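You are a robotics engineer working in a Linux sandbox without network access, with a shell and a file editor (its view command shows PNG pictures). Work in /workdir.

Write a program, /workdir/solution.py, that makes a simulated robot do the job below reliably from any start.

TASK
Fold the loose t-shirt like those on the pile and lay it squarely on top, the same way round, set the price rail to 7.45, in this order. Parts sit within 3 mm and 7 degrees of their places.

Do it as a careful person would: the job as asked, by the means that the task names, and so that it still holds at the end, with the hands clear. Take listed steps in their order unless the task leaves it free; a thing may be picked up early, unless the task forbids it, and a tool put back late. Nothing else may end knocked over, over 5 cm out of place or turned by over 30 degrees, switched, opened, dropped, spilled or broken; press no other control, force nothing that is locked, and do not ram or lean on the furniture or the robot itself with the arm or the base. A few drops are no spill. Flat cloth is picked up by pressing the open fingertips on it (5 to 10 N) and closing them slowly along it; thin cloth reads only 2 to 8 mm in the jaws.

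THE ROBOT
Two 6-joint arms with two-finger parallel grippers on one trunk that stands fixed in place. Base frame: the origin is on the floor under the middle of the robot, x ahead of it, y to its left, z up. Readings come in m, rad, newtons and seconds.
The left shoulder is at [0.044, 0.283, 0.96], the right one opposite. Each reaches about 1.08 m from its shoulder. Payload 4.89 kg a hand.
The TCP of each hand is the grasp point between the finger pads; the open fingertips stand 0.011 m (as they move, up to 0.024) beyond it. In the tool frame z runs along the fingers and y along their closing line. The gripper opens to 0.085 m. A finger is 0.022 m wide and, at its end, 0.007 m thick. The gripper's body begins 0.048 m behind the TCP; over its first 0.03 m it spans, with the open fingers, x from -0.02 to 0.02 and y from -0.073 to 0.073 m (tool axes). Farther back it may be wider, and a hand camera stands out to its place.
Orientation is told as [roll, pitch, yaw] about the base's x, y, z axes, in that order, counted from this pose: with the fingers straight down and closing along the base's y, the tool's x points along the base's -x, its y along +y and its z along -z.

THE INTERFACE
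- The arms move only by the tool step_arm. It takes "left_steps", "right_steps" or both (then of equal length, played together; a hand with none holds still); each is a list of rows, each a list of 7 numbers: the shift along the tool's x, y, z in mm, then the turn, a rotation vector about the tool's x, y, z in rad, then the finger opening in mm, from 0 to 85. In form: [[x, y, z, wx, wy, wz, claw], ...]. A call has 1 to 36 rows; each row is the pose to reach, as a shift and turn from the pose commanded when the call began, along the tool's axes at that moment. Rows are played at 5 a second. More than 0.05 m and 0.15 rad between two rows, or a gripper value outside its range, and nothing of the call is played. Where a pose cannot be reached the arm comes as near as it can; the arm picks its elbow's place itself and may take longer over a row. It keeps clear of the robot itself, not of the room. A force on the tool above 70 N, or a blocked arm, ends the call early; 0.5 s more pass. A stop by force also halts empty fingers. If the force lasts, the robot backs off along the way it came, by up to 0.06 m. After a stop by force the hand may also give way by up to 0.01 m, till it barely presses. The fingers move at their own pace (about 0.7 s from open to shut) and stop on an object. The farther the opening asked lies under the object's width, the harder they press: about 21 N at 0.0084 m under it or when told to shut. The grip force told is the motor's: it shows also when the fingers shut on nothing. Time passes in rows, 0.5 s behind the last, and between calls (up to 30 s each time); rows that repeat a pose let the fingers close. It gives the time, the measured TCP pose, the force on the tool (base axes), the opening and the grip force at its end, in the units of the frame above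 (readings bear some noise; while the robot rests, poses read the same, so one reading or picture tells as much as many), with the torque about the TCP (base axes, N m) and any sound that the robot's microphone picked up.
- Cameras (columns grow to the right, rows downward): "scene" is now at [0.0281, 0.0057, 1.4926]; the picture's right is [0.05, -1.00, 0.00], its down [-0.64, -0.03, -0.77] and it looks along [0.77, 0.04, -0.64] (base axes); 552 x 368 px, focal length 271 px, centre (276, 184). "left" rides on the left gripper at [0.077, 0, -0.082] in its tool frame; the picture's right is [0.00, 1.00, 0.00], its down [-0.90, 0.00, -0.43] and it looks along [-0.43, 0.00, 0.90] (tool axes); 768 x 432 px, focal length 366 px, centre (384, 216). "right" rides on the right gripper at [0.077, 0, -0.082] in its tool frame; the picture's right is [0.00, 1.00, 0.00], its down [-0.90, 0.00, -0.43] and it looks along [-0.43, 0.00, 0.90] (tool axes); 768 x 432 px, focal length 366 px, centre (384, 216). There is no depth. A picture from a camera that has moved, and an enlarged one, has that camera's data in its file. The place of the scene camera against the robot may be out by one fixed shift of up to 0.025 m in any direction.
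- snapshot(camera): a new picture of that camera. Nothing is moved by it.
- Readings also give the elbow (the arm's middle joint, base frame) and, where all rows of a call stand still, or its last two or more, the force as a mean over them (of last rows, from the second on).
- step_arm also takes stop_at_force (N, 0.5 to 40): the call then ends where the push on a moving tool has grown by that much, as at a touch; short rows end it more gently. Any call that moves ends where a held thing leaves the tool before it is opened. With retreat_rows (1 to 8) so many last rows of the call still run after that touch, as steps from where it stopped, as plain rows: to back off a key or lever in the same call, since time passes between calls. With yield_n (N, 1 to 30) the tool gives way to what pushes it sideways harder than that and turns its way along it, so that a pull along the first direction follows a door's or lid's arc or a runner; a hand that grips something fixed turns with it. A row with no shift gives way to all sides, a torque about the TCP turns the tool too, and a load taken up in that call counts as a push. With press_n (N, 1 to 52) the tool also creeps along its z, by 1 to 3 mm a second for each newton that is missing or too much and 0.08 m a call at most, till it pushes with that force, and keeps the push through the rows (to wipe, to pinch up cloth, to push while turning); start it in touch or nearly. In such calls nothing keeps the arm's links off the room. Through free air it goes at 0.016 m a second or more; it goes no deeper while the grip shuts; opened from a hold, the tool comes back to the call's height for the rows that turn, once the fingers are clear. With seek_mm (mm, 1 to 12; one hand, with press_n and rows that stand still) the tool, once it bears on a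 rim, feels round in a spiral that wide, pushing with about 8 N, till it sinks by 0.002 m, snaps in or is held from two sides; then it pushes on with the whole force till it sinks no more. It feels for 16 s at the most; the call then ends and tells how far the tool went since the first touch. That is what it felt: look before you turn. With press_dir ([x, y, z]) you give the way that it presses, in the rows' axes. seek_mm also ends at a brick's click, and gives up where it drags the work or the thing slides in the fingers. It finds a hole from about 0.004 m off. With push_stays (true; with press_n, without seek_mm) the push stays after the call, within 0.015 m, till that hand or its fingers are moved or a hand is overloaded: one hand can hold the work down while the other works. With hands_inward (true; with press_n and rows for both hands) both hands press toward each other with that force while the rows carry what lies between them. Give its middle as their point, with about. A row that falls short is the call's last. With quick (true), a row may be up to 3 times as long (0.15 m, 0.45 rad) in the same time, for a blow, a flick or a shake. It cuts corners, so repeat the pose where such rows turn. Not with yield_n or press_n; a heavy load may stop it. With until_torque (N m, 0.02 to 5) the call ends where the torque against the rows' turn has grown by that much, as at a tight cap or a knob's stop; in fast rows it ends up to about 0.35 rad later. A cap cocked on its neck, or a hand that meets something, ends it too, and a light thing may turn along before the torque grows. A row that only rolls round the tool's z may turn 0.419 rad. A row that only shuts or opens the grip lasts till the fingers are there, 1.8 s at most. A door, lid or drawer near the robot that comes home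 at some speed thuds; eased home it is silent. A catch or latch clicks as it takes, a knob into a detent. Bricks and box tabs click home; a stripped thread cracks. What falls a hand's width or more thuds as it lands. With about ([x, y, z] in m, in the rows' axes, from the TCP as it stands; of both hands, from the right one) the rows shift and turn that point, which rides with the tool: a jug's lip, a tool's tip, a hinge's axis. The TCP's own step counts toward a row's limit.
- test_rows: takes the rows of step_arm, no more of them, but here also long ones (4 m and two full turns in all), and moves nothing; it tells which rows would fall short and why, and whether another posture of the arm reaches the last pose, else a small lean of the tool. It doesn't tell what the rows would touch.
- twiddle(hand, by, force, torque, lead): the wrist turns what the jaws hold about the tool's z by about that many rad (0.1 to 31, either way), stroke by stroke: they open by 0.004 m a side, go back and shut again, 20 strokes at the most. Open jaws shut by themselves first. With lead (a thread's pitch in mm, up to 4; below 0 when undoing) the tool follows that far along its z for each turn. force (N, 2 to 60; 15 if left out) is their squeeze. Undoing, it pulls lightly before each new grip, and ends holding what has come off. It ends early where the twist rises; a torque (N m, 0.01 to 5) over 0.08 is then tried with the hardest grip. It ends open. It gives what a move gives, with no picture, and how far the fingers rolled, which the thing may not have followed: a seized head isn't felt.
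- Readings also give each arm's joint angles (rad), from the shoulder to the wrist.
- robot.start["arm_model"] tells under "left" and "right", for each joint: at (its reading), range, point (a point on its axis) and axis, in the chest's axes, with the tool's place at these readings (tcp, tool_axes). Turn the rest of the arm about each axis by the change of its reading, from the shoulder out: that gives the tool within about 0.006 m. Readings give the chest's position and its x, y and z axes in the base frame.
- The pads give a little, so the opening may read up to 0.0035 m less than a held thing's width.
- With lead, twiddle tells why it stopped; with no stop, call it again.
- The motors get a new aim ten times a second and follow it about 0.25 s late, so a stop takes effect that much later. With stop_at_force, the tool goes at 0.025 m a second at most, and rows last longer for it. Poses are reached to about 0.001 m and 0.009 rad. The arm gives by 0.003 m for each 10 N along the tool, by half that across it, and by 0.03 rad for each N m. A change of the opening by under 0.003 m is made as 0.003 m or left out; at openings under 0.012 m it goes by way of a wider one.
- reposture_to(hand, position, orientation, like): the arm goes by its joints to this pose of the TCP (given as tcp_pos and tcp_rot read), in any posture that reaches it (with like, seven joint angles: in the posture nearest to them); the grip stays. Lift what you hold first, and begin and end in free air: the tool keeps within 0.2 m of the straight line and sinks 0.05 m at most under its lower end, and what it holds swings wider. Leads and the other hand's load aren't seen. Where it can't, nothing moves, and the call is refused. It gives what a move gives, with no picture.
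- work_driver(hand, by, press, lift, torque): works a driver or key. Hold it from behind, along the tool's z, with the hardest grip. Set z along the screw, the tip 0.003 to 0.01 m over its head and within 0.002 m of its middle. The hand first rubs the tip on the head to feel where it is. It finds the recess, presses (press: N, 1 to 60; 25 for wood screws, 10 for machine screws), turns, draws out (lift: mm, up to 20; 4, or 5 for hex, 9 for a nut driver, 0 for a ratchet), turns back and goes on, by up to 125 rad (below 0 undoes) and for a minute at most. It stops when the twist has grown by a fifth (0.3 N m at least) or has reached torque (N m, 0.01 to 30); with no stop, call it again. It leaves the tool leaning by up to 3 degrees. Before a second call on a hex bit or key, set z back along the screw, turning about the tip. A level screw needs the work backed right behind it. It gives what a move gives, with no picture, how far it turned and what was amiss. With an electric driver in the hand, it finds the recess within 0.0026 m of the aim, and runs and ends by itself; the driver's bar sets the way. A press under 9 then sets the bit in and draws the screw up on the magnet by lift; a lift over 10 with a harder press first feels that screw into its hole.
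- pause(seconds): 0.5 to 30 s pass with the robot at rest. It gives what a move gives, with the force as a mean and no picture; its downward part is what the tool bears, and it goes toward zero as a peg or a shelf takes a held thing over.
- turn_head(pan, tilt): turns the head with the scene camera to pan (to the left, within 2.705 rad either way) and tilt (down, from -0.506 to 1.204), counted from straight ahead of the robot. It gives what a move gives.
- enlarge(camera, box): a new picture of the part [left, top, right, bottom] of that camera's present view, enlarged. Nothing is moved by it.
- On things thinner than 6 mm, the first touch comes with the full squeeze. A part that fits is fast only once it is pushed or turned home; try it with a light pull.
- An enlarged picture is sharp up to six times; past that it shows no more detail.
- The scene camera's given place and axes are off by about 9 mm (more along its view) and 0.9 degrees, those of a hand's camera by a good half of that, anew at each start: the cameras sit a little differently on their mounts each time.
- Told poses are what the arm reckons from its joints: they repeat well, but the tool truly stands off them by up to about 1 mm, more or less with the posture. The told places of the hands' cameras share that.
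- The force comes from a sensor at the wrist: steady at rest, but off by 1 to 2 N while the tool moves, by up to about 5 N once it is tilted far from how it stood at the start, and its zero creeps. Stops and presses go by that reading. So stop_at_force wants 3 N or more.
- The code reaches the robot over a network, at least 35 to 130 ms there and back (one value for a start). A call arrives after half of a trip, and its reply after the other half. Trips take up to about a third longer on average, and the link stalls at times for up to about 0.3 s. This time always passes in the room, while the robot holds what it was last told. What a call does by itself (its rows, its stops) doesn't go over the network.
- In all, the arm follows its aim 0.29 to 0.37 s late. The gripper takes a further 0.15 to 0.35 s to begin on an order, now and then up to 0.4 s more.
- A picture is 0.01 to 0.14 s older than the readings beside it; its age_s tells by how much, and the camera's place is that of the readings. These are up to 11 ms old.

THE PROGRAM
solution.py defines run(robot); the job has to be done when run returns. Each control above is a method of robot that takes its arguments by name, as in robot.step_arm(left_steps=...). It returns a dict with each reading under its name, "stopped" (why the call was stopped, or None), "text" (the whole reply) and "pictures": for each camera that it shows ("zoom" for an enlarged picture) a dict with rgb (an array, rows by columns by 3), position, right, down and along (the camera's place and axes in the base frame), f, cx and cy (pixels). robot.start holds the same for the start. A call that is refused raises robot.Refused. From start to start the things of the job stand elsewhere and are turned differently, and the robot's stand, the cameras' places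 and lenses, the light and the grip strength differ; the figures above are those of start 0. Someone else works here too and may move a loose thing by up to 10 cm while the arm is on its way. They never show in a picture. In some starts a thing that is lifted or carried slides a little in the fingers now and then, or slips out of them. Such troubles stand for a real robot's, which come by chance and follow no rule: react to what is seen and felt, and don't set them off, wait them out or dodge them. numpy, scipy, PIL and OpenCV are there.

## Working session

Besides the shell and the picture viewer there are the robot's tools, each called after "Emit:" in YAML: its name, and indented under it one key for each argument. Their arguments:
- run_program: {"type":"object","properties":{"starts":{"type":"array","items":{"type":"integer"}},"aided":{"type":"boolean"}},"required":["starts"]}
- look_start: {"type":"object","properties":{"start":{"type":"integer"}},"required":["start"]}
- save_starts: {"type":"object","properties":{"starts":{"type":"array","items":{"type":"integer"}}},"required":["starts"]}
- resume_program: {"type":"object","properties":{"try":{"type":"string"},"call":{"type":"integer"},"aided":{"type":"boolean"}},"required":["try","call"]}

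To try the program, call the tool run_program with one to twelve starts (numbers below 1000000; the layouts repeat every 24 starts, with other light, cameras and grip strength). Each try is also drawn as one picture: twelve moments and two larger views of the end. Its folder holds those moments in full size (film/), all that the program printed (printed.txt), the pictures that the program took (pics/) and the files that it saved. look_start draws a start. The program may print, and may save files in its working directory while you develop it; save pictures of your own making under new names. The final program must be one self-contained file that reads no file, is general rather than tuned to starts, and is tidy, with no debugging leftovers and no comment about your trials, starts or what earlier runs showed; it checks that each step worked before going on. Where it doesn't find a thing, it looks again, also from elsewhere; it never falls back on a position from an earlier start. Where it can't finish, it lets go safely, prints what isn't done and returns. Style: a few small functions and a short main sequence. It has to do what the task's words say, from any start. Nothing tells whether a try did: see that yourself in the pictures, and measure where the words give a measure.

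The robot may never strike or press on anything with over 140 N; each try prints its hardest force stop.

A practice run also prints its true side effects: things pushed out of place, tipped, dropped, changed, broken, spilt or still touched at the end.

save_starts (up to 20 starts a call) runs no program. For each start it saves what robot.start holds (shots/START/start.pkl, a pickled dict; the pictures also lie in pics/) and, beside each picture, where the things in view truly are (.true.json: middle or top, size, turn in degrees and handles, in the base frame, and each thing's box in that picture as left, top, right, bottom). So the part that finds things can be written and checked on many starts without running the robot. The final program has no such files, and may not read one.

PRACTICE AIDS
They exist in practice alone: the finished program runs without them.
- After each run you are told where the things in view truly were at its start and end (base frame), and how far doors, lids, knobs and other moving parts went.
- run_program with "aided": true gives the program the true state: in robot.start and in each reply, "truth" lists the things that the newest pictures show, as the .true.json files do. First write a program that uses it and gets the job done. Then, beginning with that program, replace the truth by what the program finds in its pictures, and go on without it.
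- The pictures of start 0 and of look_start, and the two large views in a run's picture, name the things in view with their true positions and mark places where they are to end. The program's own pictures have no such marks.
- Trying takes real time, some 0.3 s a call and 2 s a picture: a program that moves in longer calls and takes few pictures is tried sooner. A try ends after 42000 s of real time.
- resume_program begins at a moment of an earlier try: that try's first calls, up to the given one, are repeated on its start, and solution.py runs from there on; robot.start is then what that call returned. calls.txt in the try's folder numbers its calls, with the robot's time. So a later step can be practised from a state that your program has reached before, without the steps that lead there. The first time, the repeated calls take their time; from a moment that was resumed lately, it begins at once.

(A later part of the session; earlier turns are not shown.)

View /workdir/pics/m.png

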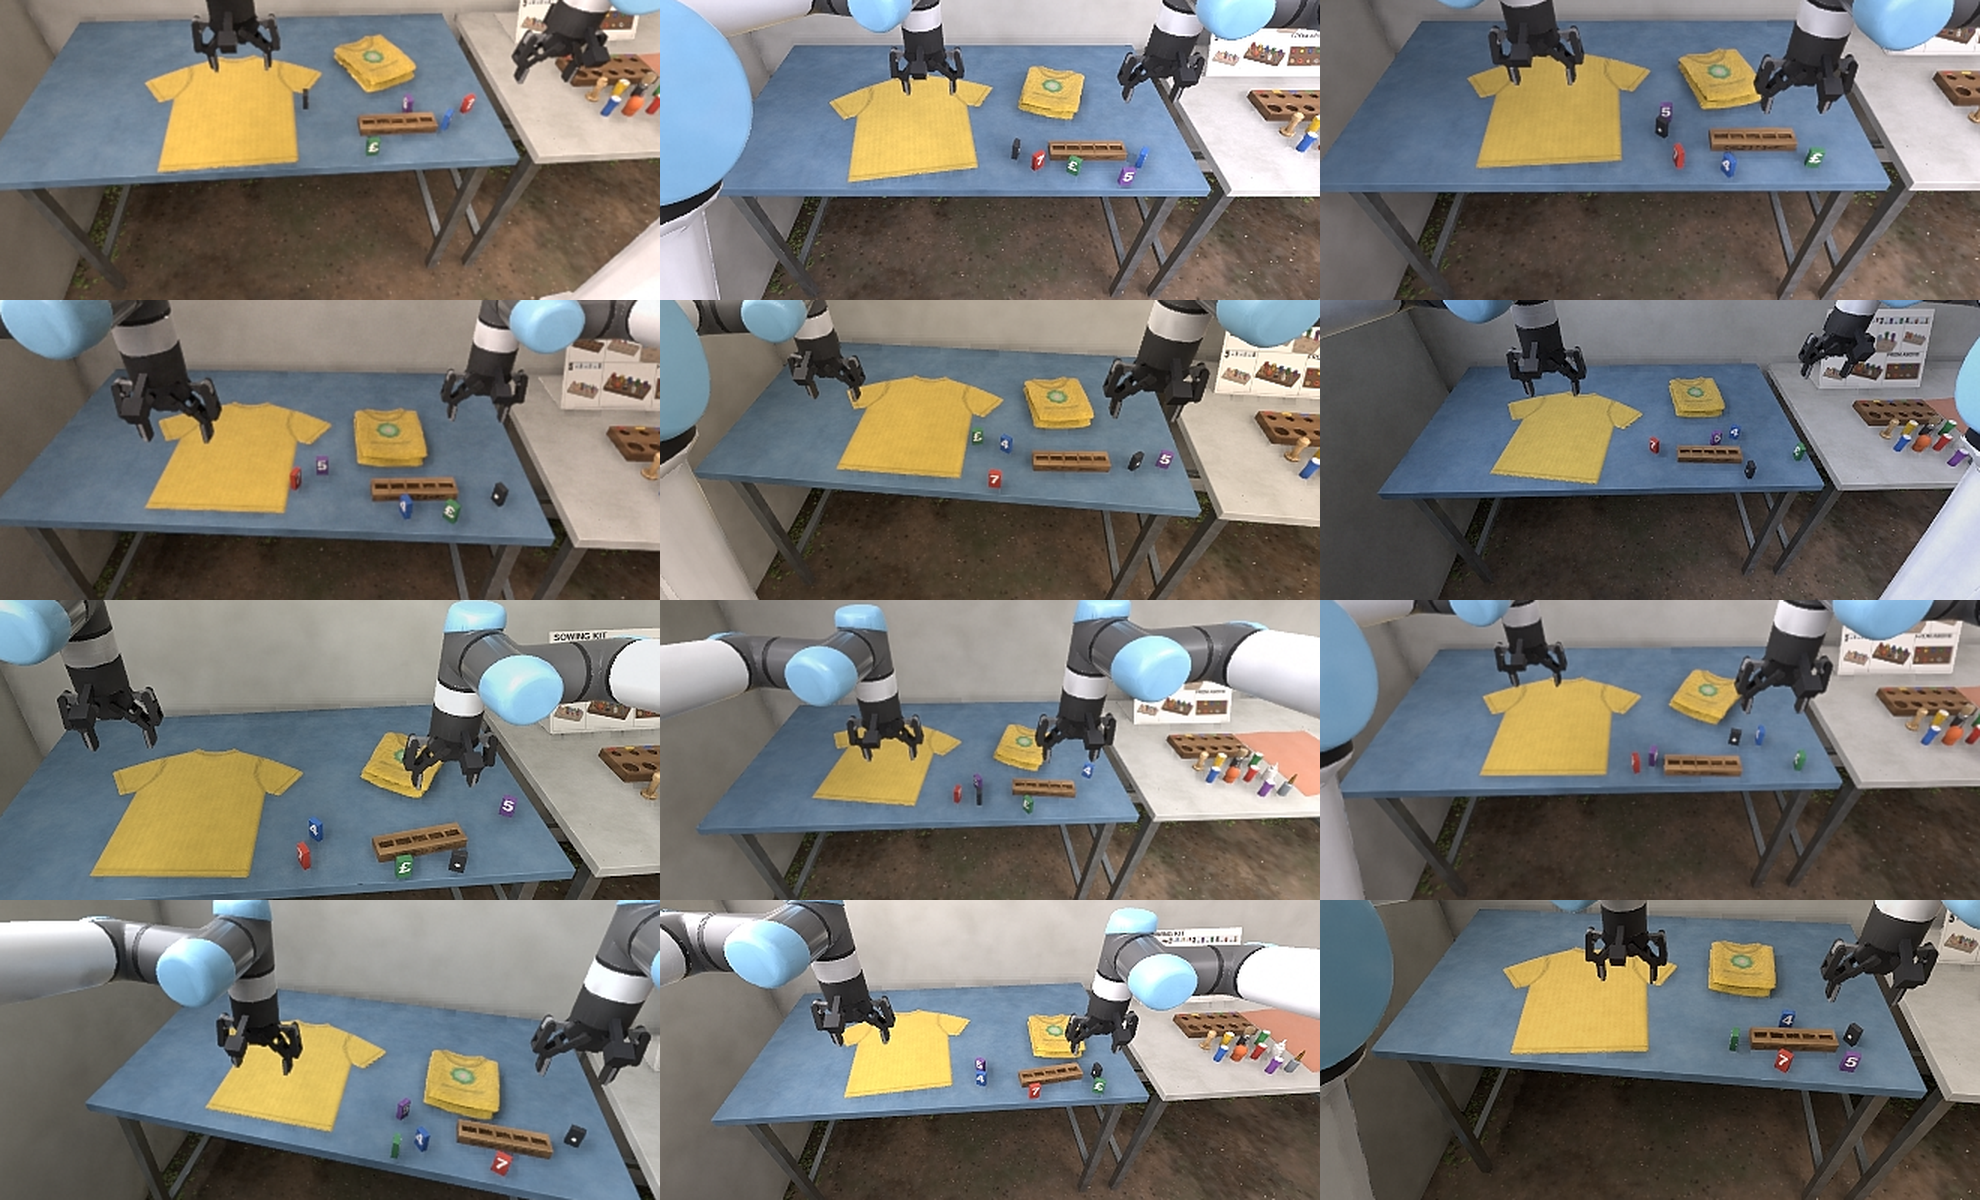

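```bash
mkdir -p /workdir/dev; cd /workdir; cat > dev/base.py <<'EOF'
import numpy as np, cv2, pickle, time
from scipy.spatial.transform import Rotation as Rot, Slerp
R0=np.diag([-1.,1.,-1.])
def rot(roll=0,pitch=0,yaw=0):
    return Rot.from_euler('xyz',[roll,pitch,yaw]).as_matrix()@R0
class Bot:
    def __init__(s,robot):
        s.r=robot; s.last=robot.start; s.cmd={}; s.grip={}
        for h in ('left','right'):
            s.sync(h); s.grip[h]=min(85,s.last[h+'_width']*1000)
            if s.grip[h]<12: s.grip[h]=0
    def pose(s,h):
        return np.array(s.last[h+'_tcp_pos']),rot(*s.last[h+'_tcp_rot'])
    def sync(s,h): s.cmd[h]=s.pose(h)
    def play(s,paths,**kw):
        """paths: hand -> list of (p,R,grip)"""
        n=len(next(iter(paths.values())))
        for i in range(0,n,36):
            a={}
            for h,P in paths.items():
                p0,r0=s.cmd[h]
                a[h+'_steps']=[[*map(float,r0.T@(p-p0)*1000),*map(float,Rot.from_matrix(r0.T@r).as_rotvec()),float(g)] for p,r,g in P[i:i+36]]
            s.last=s.r.step_arm(**a,**kw)
            for h,P in paths.items():
                p,r,g=P[i:i+36][-1]; s.cmd[h]=(p,r); s.grip[h]=g
                if s.last['stopped'] or 'press_n' in kw or np.linalg.norm(s.pose(h)[0]-p)>0.008: s.sync(h)
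            if s.last['stopped']:
                print('STOP',s.last['stopped']); break
        return s.last
    def go(s,step=0.04,turn=0.13,hold=0,kw={},**goals):
        """goals: hand=(p,R[,grip]) or list of them"""
        goals={h:(g if isinstance(g,list) else [g]) for h,g in goals.items()}
        cur={h:(*s.cmd[h],s.grip[h]) for h in goals}; paths={h:[] for h in goals}
        for k in range(len(next(iter(goals.values())))):
            n=1; nxt={}
            for h in goals:
                g=goals[h][k]; p=cur[h][0] if g[0] is None else np.array(g[0],float); r=cur[h][1] if g[1] is None else g[1]
                nxt[h]=(p,r,g[2] if len(g)>2 else cur[h][2])
                n=max(n,int(np.ceil(np.linalg.norm(p-cur[h][0])/step-1e-6)),int(np.ceil(Rot.from_matrix(cur[h][1].T@r).magnitude()/turn-1e-6)))
            for h in goals:
                v=Rot.from_matrix(cur[h][1].T@nxt[h][1]).as_rotvec()
                for i in range(1,n+1):
                    t=i/n
                    paths[h].append((cur[h][0]*(1-t)+nxt[h][0]*t,cur[h][1]@Rot.from_rotvec(v*t).as_matrix(),cur[h][2]*(1-t)+nxt[h][2]*t))
            cur=nxt
        for h in paths: paths[h]+= [paths[h][-1]]*hold
        return s.play(paths,**kw)
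    def show(s,tag=''):
        L=s.last
        print(tag,'t=%.1f'%L['t'],*['%s %s %s F%s w%.4f |'%(h[0],L[h+'_tcp_pos'],L[h+'_tcp_rot'],L[h+'_contact_force'],L[h+'_width']) for h in ('left','right')])
EOF
cat > dev/e1.py <<'EOF'
def run(robot):
    b=Bot(robot)
    r=b.go(right=([0.85,-0.2,1.02],rot(0,-0.43,0)),left=([0.8,0.26,1.1],rot(0,-0.2,0)))
    print(r['text']); print(r.keys(), r['pictures'].keys())
    print(r.get('truth'))
    robot.snapshot(camera='right'); robot.snapshot(camera='left')
    r=b.go(right=([0.95,-0.2,0.92],rot(0,0.0,0)))
    b.show()
    robot.snapshot(camera='right')
    r=b.go(right=([0.72,-0.2,0.88],rot(0,0.0,0)))
    robot.snapshot(camera='right')
    r=b.go(right=([0.62,-0.26,0.88],rot(0,-0.4,0)))
    robot.snapshot(camera='right')
    r=b.go(right=([0.6,-0.45,1.1],rot(0,0,0)),left=([0.6,0.55,1.1],rot(0,0,0)))
    robot.snapshot(camera='scene')
    robot.enlarge(camera='scene',box=[295,150,375,203])
    robot.enlarge(camera='scene',box=[300,185,420,265])
    robot.enlarge(camera='scene',box=[160,140,320,246])
    print(robot.test_rows(left_steps=[[-500,-300,340,0,0,0,85]])['text'])
EOF
cat dev/base.py dev/e1.py > solution.py
```

```text
(no output)
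```

Emit:
run_program:
  starts: [0]
  aided: true

```text
start 0: the program ran to its end; ended at 13 s after 15 calls; force stops 0; side effects: none; picture: runs/004_start0/film.png
truly, at the start (base frame, m): yellow t-shirt middle [0.864, 0.236, 0.742], its own corners (two of the hem, then the upper outer ends) [[0.639, 0.061, 0.742], [0.627, 0.394, 0.742], [0.97, 0.492, 0.743], [0.988, -0.012, 0.743]], the middle of its top edge [1.067, 0.243, 0.742], 100% lying open; price rail middle [0.727, -0.258, 0.753], turned -89.0 degrees; green pound tile middle [0.725, -0.429, 0.766], turned 48.0 degrees; red seven tile middle [0.65, -0.094, 0.766], turned -138.0 degrees; black point tile middle [0.646, -0.343, 0.766], turned -120.0 degrees; blue four tile middle [0.689, 0.025, 0.766], turned 173.0 degrees; purple five tile middle [0.644, -0.275, 0.766], turned 133.0 degrees
truly, at the end (base frame, m): yellow t-shirt middle [0.864, 0.236, 0.742], its own corners (two of the hem, then the upper outer ends) [[0.639, 0.061, 0.742], [0.627, 0.394, 0.742], [0.97, 0.492, 0.743], [0.988, -0.012, 0.743]], the middle of its top edge [1.067, 0.243, 0.742], 100% lying open; price rail middle [0.727, -0.258, 0.753], turned -89.0 degrees; green pound tile middle [0.725, -0.429, 0.766], turned 48.0 degrees; red seven tile middle [0.65, -0.094, 0.766], turned -138.0 degrees; black point tile middle [0.646, -0.343, 0.766], turned -120.0 degrees; blue four tile middle [0.689, 0.025, 0.766], turned 173.0 degrees; purple five tile middle [0.644, -0.275, 0.766], turned 133.0 degrees
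ition: [-0.0001, -0.0, 0.9601]
chest axes: [[1.0, 0.0, 0.0001], [0.0, 1.0, 0.0], [-0.0001, 0.0, 1.0]]
head pan, tilt: [0.051, 0.693]
dict_keys(['stopped', 'text', 't', 'left_tcp_pos', 'left_tcp_rot', 'left_contact_force', 'left_wrist_torque', 'left_width', 'left_finger_force', 'left_joint angles', 'left_elbow', 'right_tcp_pos', 'right_tcp_rot', 'right_contact_force', 'right_wrist_torque', 'right_width', 'right_finger_force', 'right_joint angles', 'right_elbow', "left joints allow a turn about the tool's z of", "right joints allow a turn about the tool's z of", 'chest position', 'chest axes', 'head pan, tilt', 'truth', 'pictures']) dict_keys([])
[{'name': 'yellow t-shirt', 'centre': [0.864, 0.236, 0.742], 'corners': [[0.639, 0.061, 0.742], [0.988, -0.012, 0.743], [0.97, 0.492, 0.743], [0.627, 0.394, 0.742]], 'top_z': 0.748, 'own_corners': [[0.639, 0.061, 0.742], [0.627, 0.394, 0.742], [0.97, 0.492, 0.743], [0.988, -0.012, 0.743]], 'lies_open': 1.0, 'neck': [1.067, 0.243, 0.742]}, {'name': 'price rail', 'centre': [0.727, -0.258, 0.753], 'size': [0.2, 0.052, 0.026], 'yaw': -89.0, 'tilt': 0, 'foot_top_z': [0.74, 0.766]}, {'name': 'green pound tile', 'centre': [0.725, -0.429, 0.766], 'size': [0.03, 0.015, 0.052], 'yaw': 48.0, 'tilt': 0, 'foot_top_z': [0.74, 0.792]}, {'name': 'red seven tile', 'centre': [0.65, -0.094, 0.766], 'size': [0.03, 0.015, 0.052], 'yaw': -138.0, 'tilt': 0, 'foot_top_z': [0.74, 0.792]}, {'name': 'black point tile', 'centre': [0.646, -0.343, 0.766], 'size': [0.03, 0.015, 0.052], 'yaw': -120.0, 'tilt': 0, 'foot_top_z': [0.74, 0.792]}, {'name': 'blue four tile', 'centre': [0.689, 0.025, 0.766], 'size': [0.03, 0.015, 0.052], 'yaw': 173.0, 'tilt': 0, 'foot_top_z': [0.74, 0.792]}, {'name': 'purple five tile', 'centre': [0.644, -0.275, 0.766], 'size': [0.03, 0.015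, 0.052], 'yaw': 133.0, 'tilt': 0, 'foot_top_z': [0.74, 0.792]}, {'name': 'folded yellow t-shirt', 'centre': [0.948, -0.196, 0.771], 'size': [0.189, 0.229, 0.021], 'yaw': -59.0, 'tilt': 0, 'foot_top_z': [0.761, 0.782]}, {'name': 'folded yellow t-shirt', 'centre': [0.944, -0.198, 0.75], 'size': [0.189, 0.229, 0.021], 'yaw': -61.0, 'tilt': 0, 'foot_top_z': [0.738, 0.762]}]
 t=4.9 l [0.7995, 0.2604, 1.1005] [0.003, -0.202, 0.0] F[0.2, -0.7, 0.0] w0.0851 | r [0.9415, -0.2, 0.927] [0.003, -0.04, -0.004] F[0.2, 0.2, 0.5] w0.0851 |
left hand would fall short: row 1 (row 1: joint 3 at its end (1 is at the shoulder); short by 0.17 m and 0.0 rad; no clear posture reaches the last pose from here)
```

```bash
cd /workdir; ls runs/004_start0 runs/004_start0/*/; cat runs/004_start0/printed.txt | head -30; cat runs/004_start0/calls.txt
```

```text
runs/004_start0:
calls.txt
film
film.png
pics
printed.txt
solution.py

runs/004_start0/film/:
00_0s.png
01_0s.png
02_7s.png
03_7s.png
04_7s.png
05_12s.png
06_12s.png
07_12s.png
08_12s.png
09_12s.png
10_13s.png
11_13s.png

runs/004_start0/pics/:
000_left.json
000_left.png
000_right.json
000_right.png
000_scene.json
000_scene.png
002_right.json
002_right.png
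003_left.json
003_left.png
005_right.json
005_right.png
008_right.json
008_right.png
010_right.json
010_right.png
013_scene.json
013_scene.png
014_zoom.json
014_zoom.png
015_zoom.json
015_zoom.png
016_zoom.json
016_zoom.png
t: 2.8
left_tcp_pos: [0.7997, 0.2604, 1.1008]
left_tcp_rot: [0.003, -0.202, 0.0]
left_contact_force: [0.2, -0.1, -0.2]
left_wrist_torque: [0.01, 0.06, 0.0]
left_width: 0.0851
left_finger_force: 0.0
left_joint angles: [0.038, 0.51, 0.0, 1.096, 1.806, 1.583, 0.037]
left_elbow: [0.2671, 0.4049, 1.331]
right_tcp_pos: [0.8498, -0.1999, 1.02]
right_tcp_rot: [0.003, -0.431, -0.002]
right_contact_force: [0.1, 0.0, 0.4]
right_wrist_torque: [0.0, -0.02, -0.03]
right_width: 0.0851
right_finger_force: 0.1
right_joint angles: [0.122, 0.609, 0.0, 1.248, 2.285, 1.62, 0.113]
right_elbow: [0.3, -0.383, 1.3089]
left joints allow a turn about the tool's z of: [2.967, -2.967]
right joints allow a turn about the tool's z of: [2.793, -3.142]
chest position: [-0.0001, -0.0, 0.9601]
chest axes: [[1.0, 0.0, 0.0001], [0.0, 1.0, 0.0], [-0.0001, 0.0, 1.0]]
head pan, tilt: [0.051, 0.693]
dict_keys(['stopped', 'text', 't', 'left_tcp_pos', 'left_tcp_rot', 'left_contact_force', 'left_wrist_torque', 'left_width', 'left_finger_force', 'left_joint angles', 'left_elbow', 'right_tcp_pos', 'right_tcp_rot', 'right_contact_force', 'right_wrist_torque', 'right_width', 'right_finger_force', 'right_joint angles', 'right_elbow', "left joints allow a turn about the tool's z of", "right joints allow a turn about the tool's z of", 'chest position', 'chest axes', 'head pan, tilt', 'truth', 'pictures']) dict_keys([])
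[{'name': 'yellow t-shirt', 'centre': [0.864, 0.236, 0.742], 'corners': [[0.639, 0.061, 0.742], [0.988, -0.012, 0.743], [0.97, 0.492, 0.743], [0.627, 0.394, 0.742]], 'top_z': 0.748, 'own_corners': [[0.639, 0.061, 0.742], [0.627, 0.394, 0.742], [0.97, 0.492, 0.743], [0.988, -0.012, 0.743]], 'lies_open': 1.0, 'neck': [1.067, 0.243, 0.742]}, {'name': 'price rail', 'centre': [0.727, -0.258, 0.753], 'size': [0.2, 0.052, 0.026], 'yaw': -89.0, 'tilt': 0, 'foot_top_z': [0.74, 0.766]}, {'name': 'green pound tile', 'centre': [0.725, -0.429, 0.766], 'size': [0.03, 0.015, 0.052], 'yaw': 48.0, 'tilt': 0, 'foot_top_z': [0.74, 0.792]}, {'name': 'red seven tile', 'centre': [0.65, -0.094, 0.766], 'size': [0.03, 0.015, 0.052], 'yaw': -138.0, 'tilt': 0, 'foot_top_z': [0.74, 0.792]}, {'name': 'black point tile', 'centre': [0.646, -0.343, 0.766], 'size': [0.03, 0.015, 0.052], 'yaw': -120.0, 'tilt': 0, 'foot_top_z': [0.74, 0.792]}, {'name': 'blue four tile', 'centre': [0.689, 0.025, 0.766], 'size': [0.03, 0.015, 0.052], 'yaw': 173.0, 'tilt': 0, 'foot_top_z': [0.74, 0.792]}, {'name': 'purple five tile', 'centre': [0.644, -0.275, 0.766], 'size': [0.03, 0.015, 0.052], 'yaw': 133.0, 'tilt': 0, 'foot_top_z': [0.74, 0.792]}, {'name': 'folded yellow t-shirt', 'centre': [0.948, -0.196, 0.771], 'size': [0.189, 0.229, 0.021], 'yaw': -59.0, 'tilt': 0, 'foot_top_z': [0.761, 0.782]}, {'name': 'folded yellow t-shirt', 'centre': [0.944, -0.198, 0.75], 'size': [0.189, 0.229, 0.021], 'yaw': -61.0, 'tilt': 0, 'foot_top_z': [0.738, 0.762]}]
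 t=4.9 l [0.7995, 0.2604, 1.1005] [0.003, -0.202, 0.0] F[0.2, -0.7, 0.0] w0.0851 | r [0.9415, -0.2, 0.927] [0.003, -0.04, -0.004] F[0.2, 0.2, 0.5] w0.0851 |
left hand would fall short: row 1 (row 1: joint 3 at its end (1 is at the shoulder); short by 0.17 m and 0.0 rad; no clear posture reaches the last pose from here)
1 2.8 s step_arm
2 2.9 s snapshot
3 3.0 s snapshot
4 4.9 s step_arm
5 5.0 s snapshot
6 7.1 s step_arm
7 7.2 s snapshot
8 9.6 s step_arm
9 9.7 s snapshot
10 12.2 s step_arm
11 12.3 s snapshot
12 12.4 s enlarge
13 12.5 s enlarge
14 12.6 s enlarge
15 12.7 s test_rows
```

View /workdir/runs/004_start0/film.png

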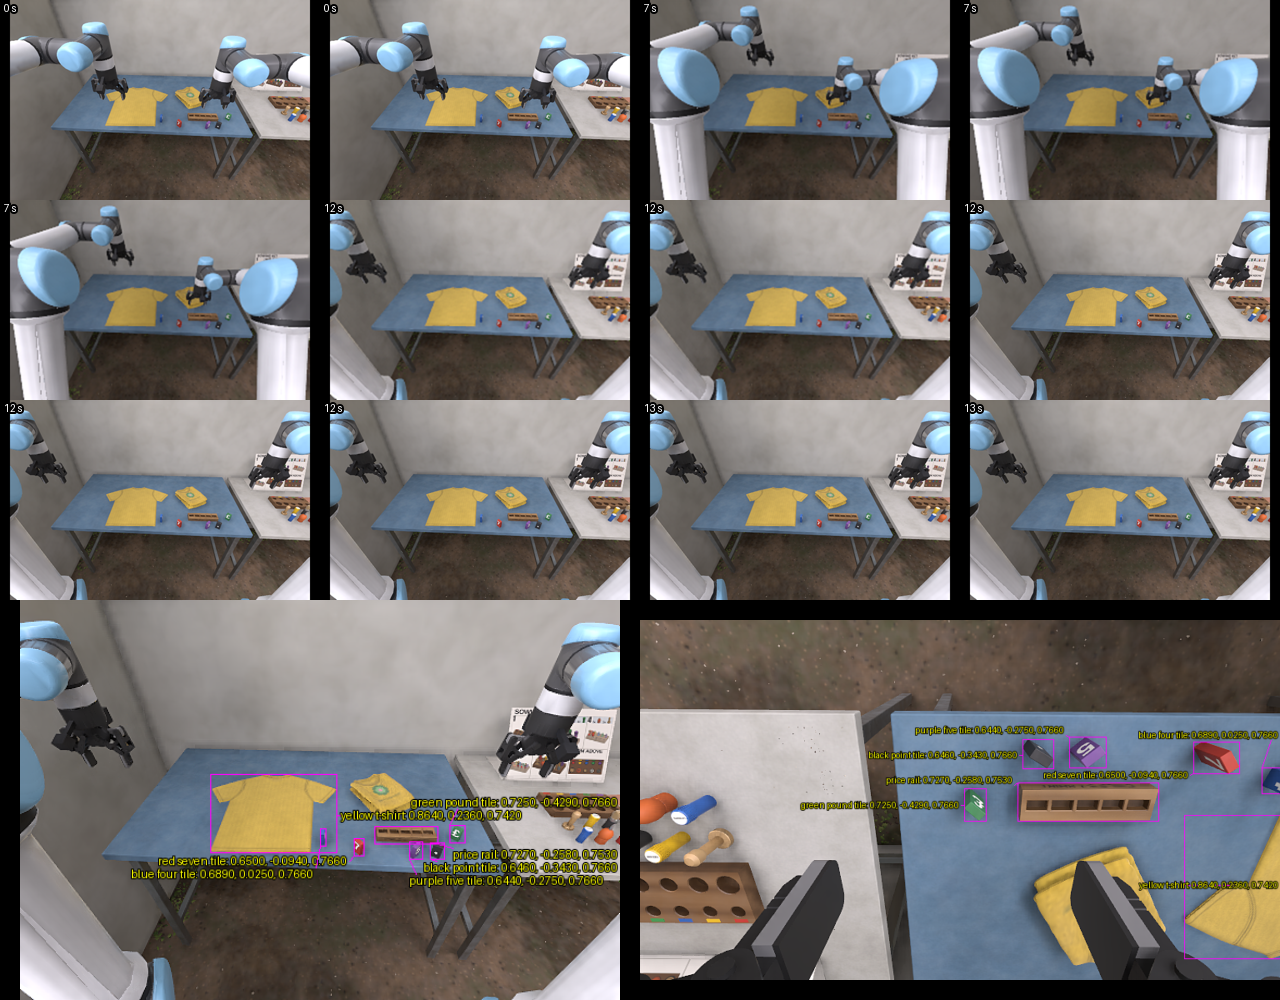

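```bash
cd /workdir; cat > dev/mont.py <<'EOF'
import sys
from PIL import Image, ImageDraw
cols=int(sys.argv[1]); W=int(sys.argv[2]); fs=sys.argv[3:]
ims=[Image.open(f).convert('RGB') for f in fs]
ims=[m.resize((W,int(m.size[1]*W/m.size[0])),Image.LANCZOS) for m in ims]
H=max(m.size[1] for m in ims)
o=Image.new('RGB',(W*cols,H*((len(ims)+cols-1)//cols)))
for i,m in enumerate(ims):
    ImageDraw.Draw(m).text((3,3),'/'.join(fs[i].split('/')[-3:]),fill=(255,0,0))
    o.paste(m,((i%cols)*W,(i//cols)*H))
o.save('/workdir/pics/m.png')
EOF
p=runs/004_start0/pics; python3 dev/mont.py 2 768 $p/002_right.png $p/003_left.png $p/005_right.png $p/008_right.png $p/010_right.png $p/014_zoom.png $p/015_zoom.png $p/016_zoom.png; cat $p/014_zoom.json; file $p/014_zoom.png
```

```text
{"position": [0.0282, 0.0058, 1.4926], "right": [0.0501, -0.9987, 0.0], "down": [-0.6381, -0.032, -0.7693], "along": [0.7683, 0.0386, -0.6389], "f": 1869.7, "cx": -131.1, "cy": 235.8, "age_s": 0.052}bash: file: command not found
```

View /workdir/pics/m.png

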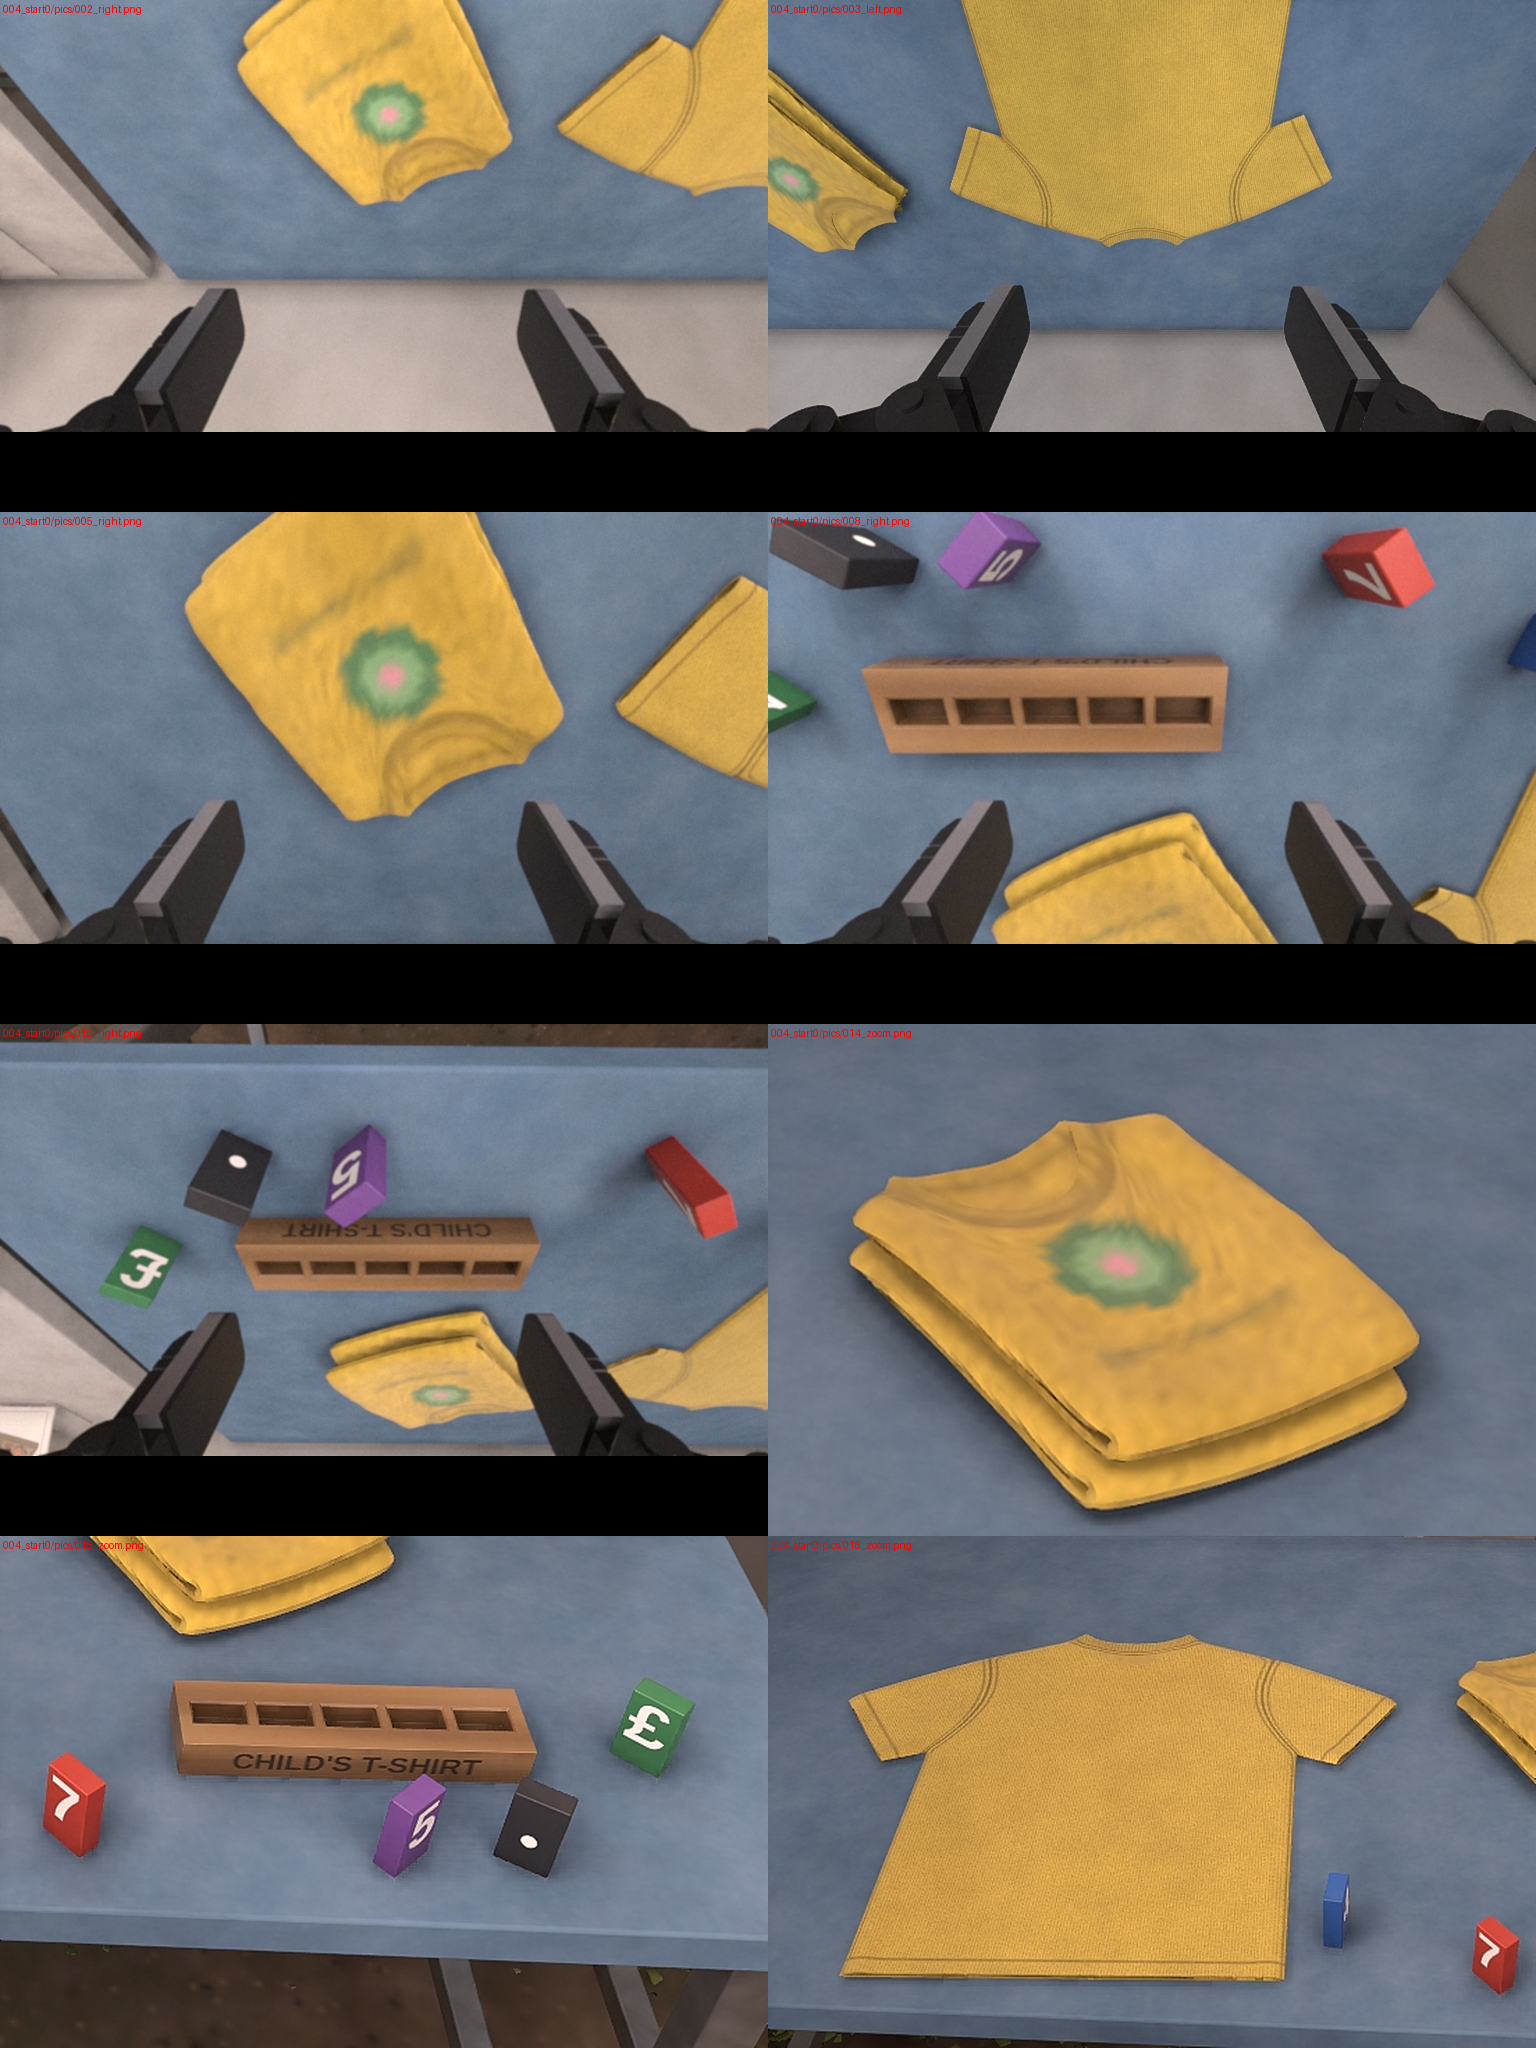

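```bash
cd /workdir; cat >> dev/base.py <<'EOF'
def proj(pic,P):
    d=np.asarray(P,float)-pic['position']; z=d@pic['along']
    return np.stack([pic['cx']+pic['f']*(d@pic['right'])/z,pic['cy']+pic['f']*(d@pic['down'])/z],-1)
def zoom(b,c=(0.85,0.24,0.76),w=150):
    u,v=proj(b.r.start['pictures']['scene'],c)
    return b.r.enlarge(camera='scene',box=[int(u-w/2),int(v-w/3),int(u+w/2),int(v+w/3)])['pictures']['zoom']
def shirt(b):
    t=[t for t in b.r.pause(seconds=0.5)['truth'] if t['name']=='yellow t-shirt']
    print(t)
    return t[0] if t else None
def pinch(b,h,xy,R,op=40,z=0.74,force=7,n=8):
    p=np.array([*xy,z+0.06])
    b.go(**{h:(p,R,op)})
    b.go(**{h:(p-[0,0,0.03],R)})
    b.go(step=0.005,kw=dict(stop_at_force=4),**{h:(p-[0,0,0.06],R)}); b.show('touch')
    p,R=b.cmd[h]
    b.play({h:[(p,R,op)]*3+[(p,R,op*(1-(i+1)/n)) for i in range(n)]+[(p,R,0)]*3},press_n=force,press_dir=list(map(float,R.T@[0,0,-1]))); b.show('shut')
EOF
cat > dev/e2.py <<'EOF'
def run(robot):
    b=Bot(robot)
    T=time.time()
    b.go(right=([0.62,-0.05,0.90],rot(0,-1.0,1.0)))
    pinch(b,'left',(0.66,0.37),rot(0,0,0))
    print(b.last['text'])
    robot.snapshot(camera='left')
    p=b.cmd['left'][0]
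    b.go(step=0.02,left=(p+[0,-0.01,0.05],None)); b.show('lift')
    robot.snapshot(camera='left'); zoom(b); robot.snapshot(camera='right')
    b.go(step=0.02,left=(p+[0,-0.06,0.08],None)); b.show('lift')
    zoom(b); robot.snapshot(camera='right')
    b.go(step=0.02,left=(p+[0,-0.11,0.02],None)); b.show('lift')
    zoom(b)
    b.go(left=(None,None,40),hold=3); b.go(left=(p+[0,-0.11,0.2],None)); b.show('up')
    zoom(b); robot.snapshot(camera='right');robot.snapshot(camera='left')
    print(time.time()-T)
EOF
cat dev/base.py dev/e2.py > solution.py
```

```text
(no output)
```

Emit:
run_program:
  starts: [0]
  aided: true

```text
start 0: the program ran to its end; ended at 26 s after 20 calls; force stops 0; side effects: none; picture: runs/005_start0/film.png
truly, at the start (base frame, m): yellow t-shirt middle [0.864, 0.236, 0.742], its own corners (two of the hem, then the upper outer ends) [[0.639, 0.061, 0.742], [0.627, 0.394, 0.742], [0.97, 0.492, 0.743], [0.988, -0.012, 0.743]], the middle of its top edge [1.067, 0.243, 0.742], 100% lying open; price rail middle [0.727, -0.258, 0.753], turned -89.0 degrees; green pound tile middle [0.725, -0.429, 0.766], turned 48.0 degrees; red seven tile middle [0.65, -0.094, 0.766], turned -138.0 degrees; black point tile middle [0.646, -0.343, 0.766], turned -120.0 degrees; blue four tile middle [0.689, 0.025, 0.766], turned 173.0 degrees; purple five tile middle [0.644, -0.275, 0.766], turned 133.0 degrees
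truly, at the end (base frame, m): yellow t-shirt middle [0.853, 0.229, 0.744], its own corners (two of the hem, then the upper outer ends) [[0.628, 0.075, 0.742], [0.627, 0.274, 0.753], [0.919, 0.47, 0.742], [0.976, -0.007, 0.742]], the middle of its top edge [1.058, 0.248, 0.742], 90% lying open; price rail middle [0.727, -0.258, 0.753], turned -89.0 degrees; green pound tile middle [0.725, -0.429, 0.766], turned 48.0 degrees; red seven tile middle [0.65, -0.094, 0.766], turned -138.0 degrees; blue four tile middle [0.689, 0.025, 0.766], turned 173.0 degrees; folded yellow t-shirt middle [0.948, -0.196, 0.771], turned -59.0 degrees; folded yellow t-shirt middle [0.944, -0.198, 0.75], turned -61.0 degrees
STOP stopped in row 3 (left hand): the force on the tool changed by as much as was asked; the commanded pose now lies on the row's line, as far along as the tool got
touch t=7.5 l [0.6599, 0.3704, 0.7647] [-0.002, 0.002, -0.002] F[-0.8, 0.5, 2.5] w0.0405 | r [0.6201, -0.0496, 0.9001] [0.002, -0.998, 0.998] F[-0.4, 2.1, -1.2] w0.0851 |
shut t=16.2 l [0.6609, 0.3698, 0.7662] [0.002, -0.003, -0.004] F[0.8, -0.6, 7.3] w0.0068 | r [0.62, -0.0497, 0.9001] [0.002, -0.998, 0.998] F[-0.3, 1.7, -1.2] w0.0851 |
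t: 16.2
left_tcp_pos: [0.6609, 0.3698, 0.7662]
left_tcp_rot: [0.002, -0.003, -0.004]
left_contact_force: [0.8, -0.6, 7.3]
left_mean force: [0.52, -0.68, 7.18]
left_wrist_torque: [-0.04, -0.04, 0.0]
left_width: 0.0068
left_finger_force: 2.4
left_joint angles: [-0.141, 0.597, 0.0, 1.861, 2.461, 1.571, -0.145]
left_elbow: [0.298, 0.447, 1.311]
right_tcp_pos: [0.62, -0.0497, 0.9001]
right_tcp_rot: [0.002, -0.998, 0.998]
right_contact_force: [-0.3, 1.7, -1.2]
right_mean force: [-0.44, 1.89, -1.11]
right_wrist_torque: [-0.07, -0.2, -0.22]
right_width: 0.0851
right_finger_force: 0.0
right_joint angles: [0.141, 0.586, 0.0, 2.11, 3.489, 0.88, -0.56]
right_elbow: [0.292, -0.3802, 1.3139]
left joints allow a turn about the tool's z of: [2.793, -3.142]
chest position: [-0.0001, -0.0001, 0.9601]
chest axes: [[1.0, 0.0, 0.0001], [0.0, 1.0, 0.0001], [-0.0001, -0.0001, 1.0]]
head pan, tilt: [0.051, 0.693]
lift t=18.2 l [0.6602, 0.3606, 0.8135] [0.0, 0.0, -0.004] F[0.1, 0.0, -0.2] w0.0040 | r [0.6201, -0.0496, 0.9001] [0.002, -0.998, 0.998] F[-0.6, 2.1, -1.6] w0.0851 |
lift t=19.8 l [0.6604, 0.3104, 0.8435] [0.001, 0.0, -0.004] F[-0.2, 0.3, -0.2] w0.0040 | r [0.6202, -0.0496, 0.9] [0.002, -0.998, 0.998] F[-0.4, 2.1, -1.2] w0.0851 |
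lift t=21.5 l [0.6604, 0.2604, 0.784] [0.001, 0.0, -0.004] F[-0.1, 0.5, 0.3] w0.0040 | r [0.6201, -0.0495, 0.9001] [0.002, -0.998, 0.998] F[-0.7, 2.2, -1.4] w0.0851 |
up t=25.4 l [0.6608, 0.2607, 0.9638] [0.0, -0.002, -0.004] F[-0.3, 0.1, -0.4] w0.0400 | r [0.6202, -0.0495, 0.9] [0.002, -0.998, 0.998] F[-0.6, 2.5, -1.1] w0.0851 |
152.1070694923401
```

```bash
cd /workdir; d=$(ls -d runs/* | tail -1); python3 dev/mont.py 3 640 $(ls $d/pics/*.png | grep -v 000_)
```

```text
(no output)
```

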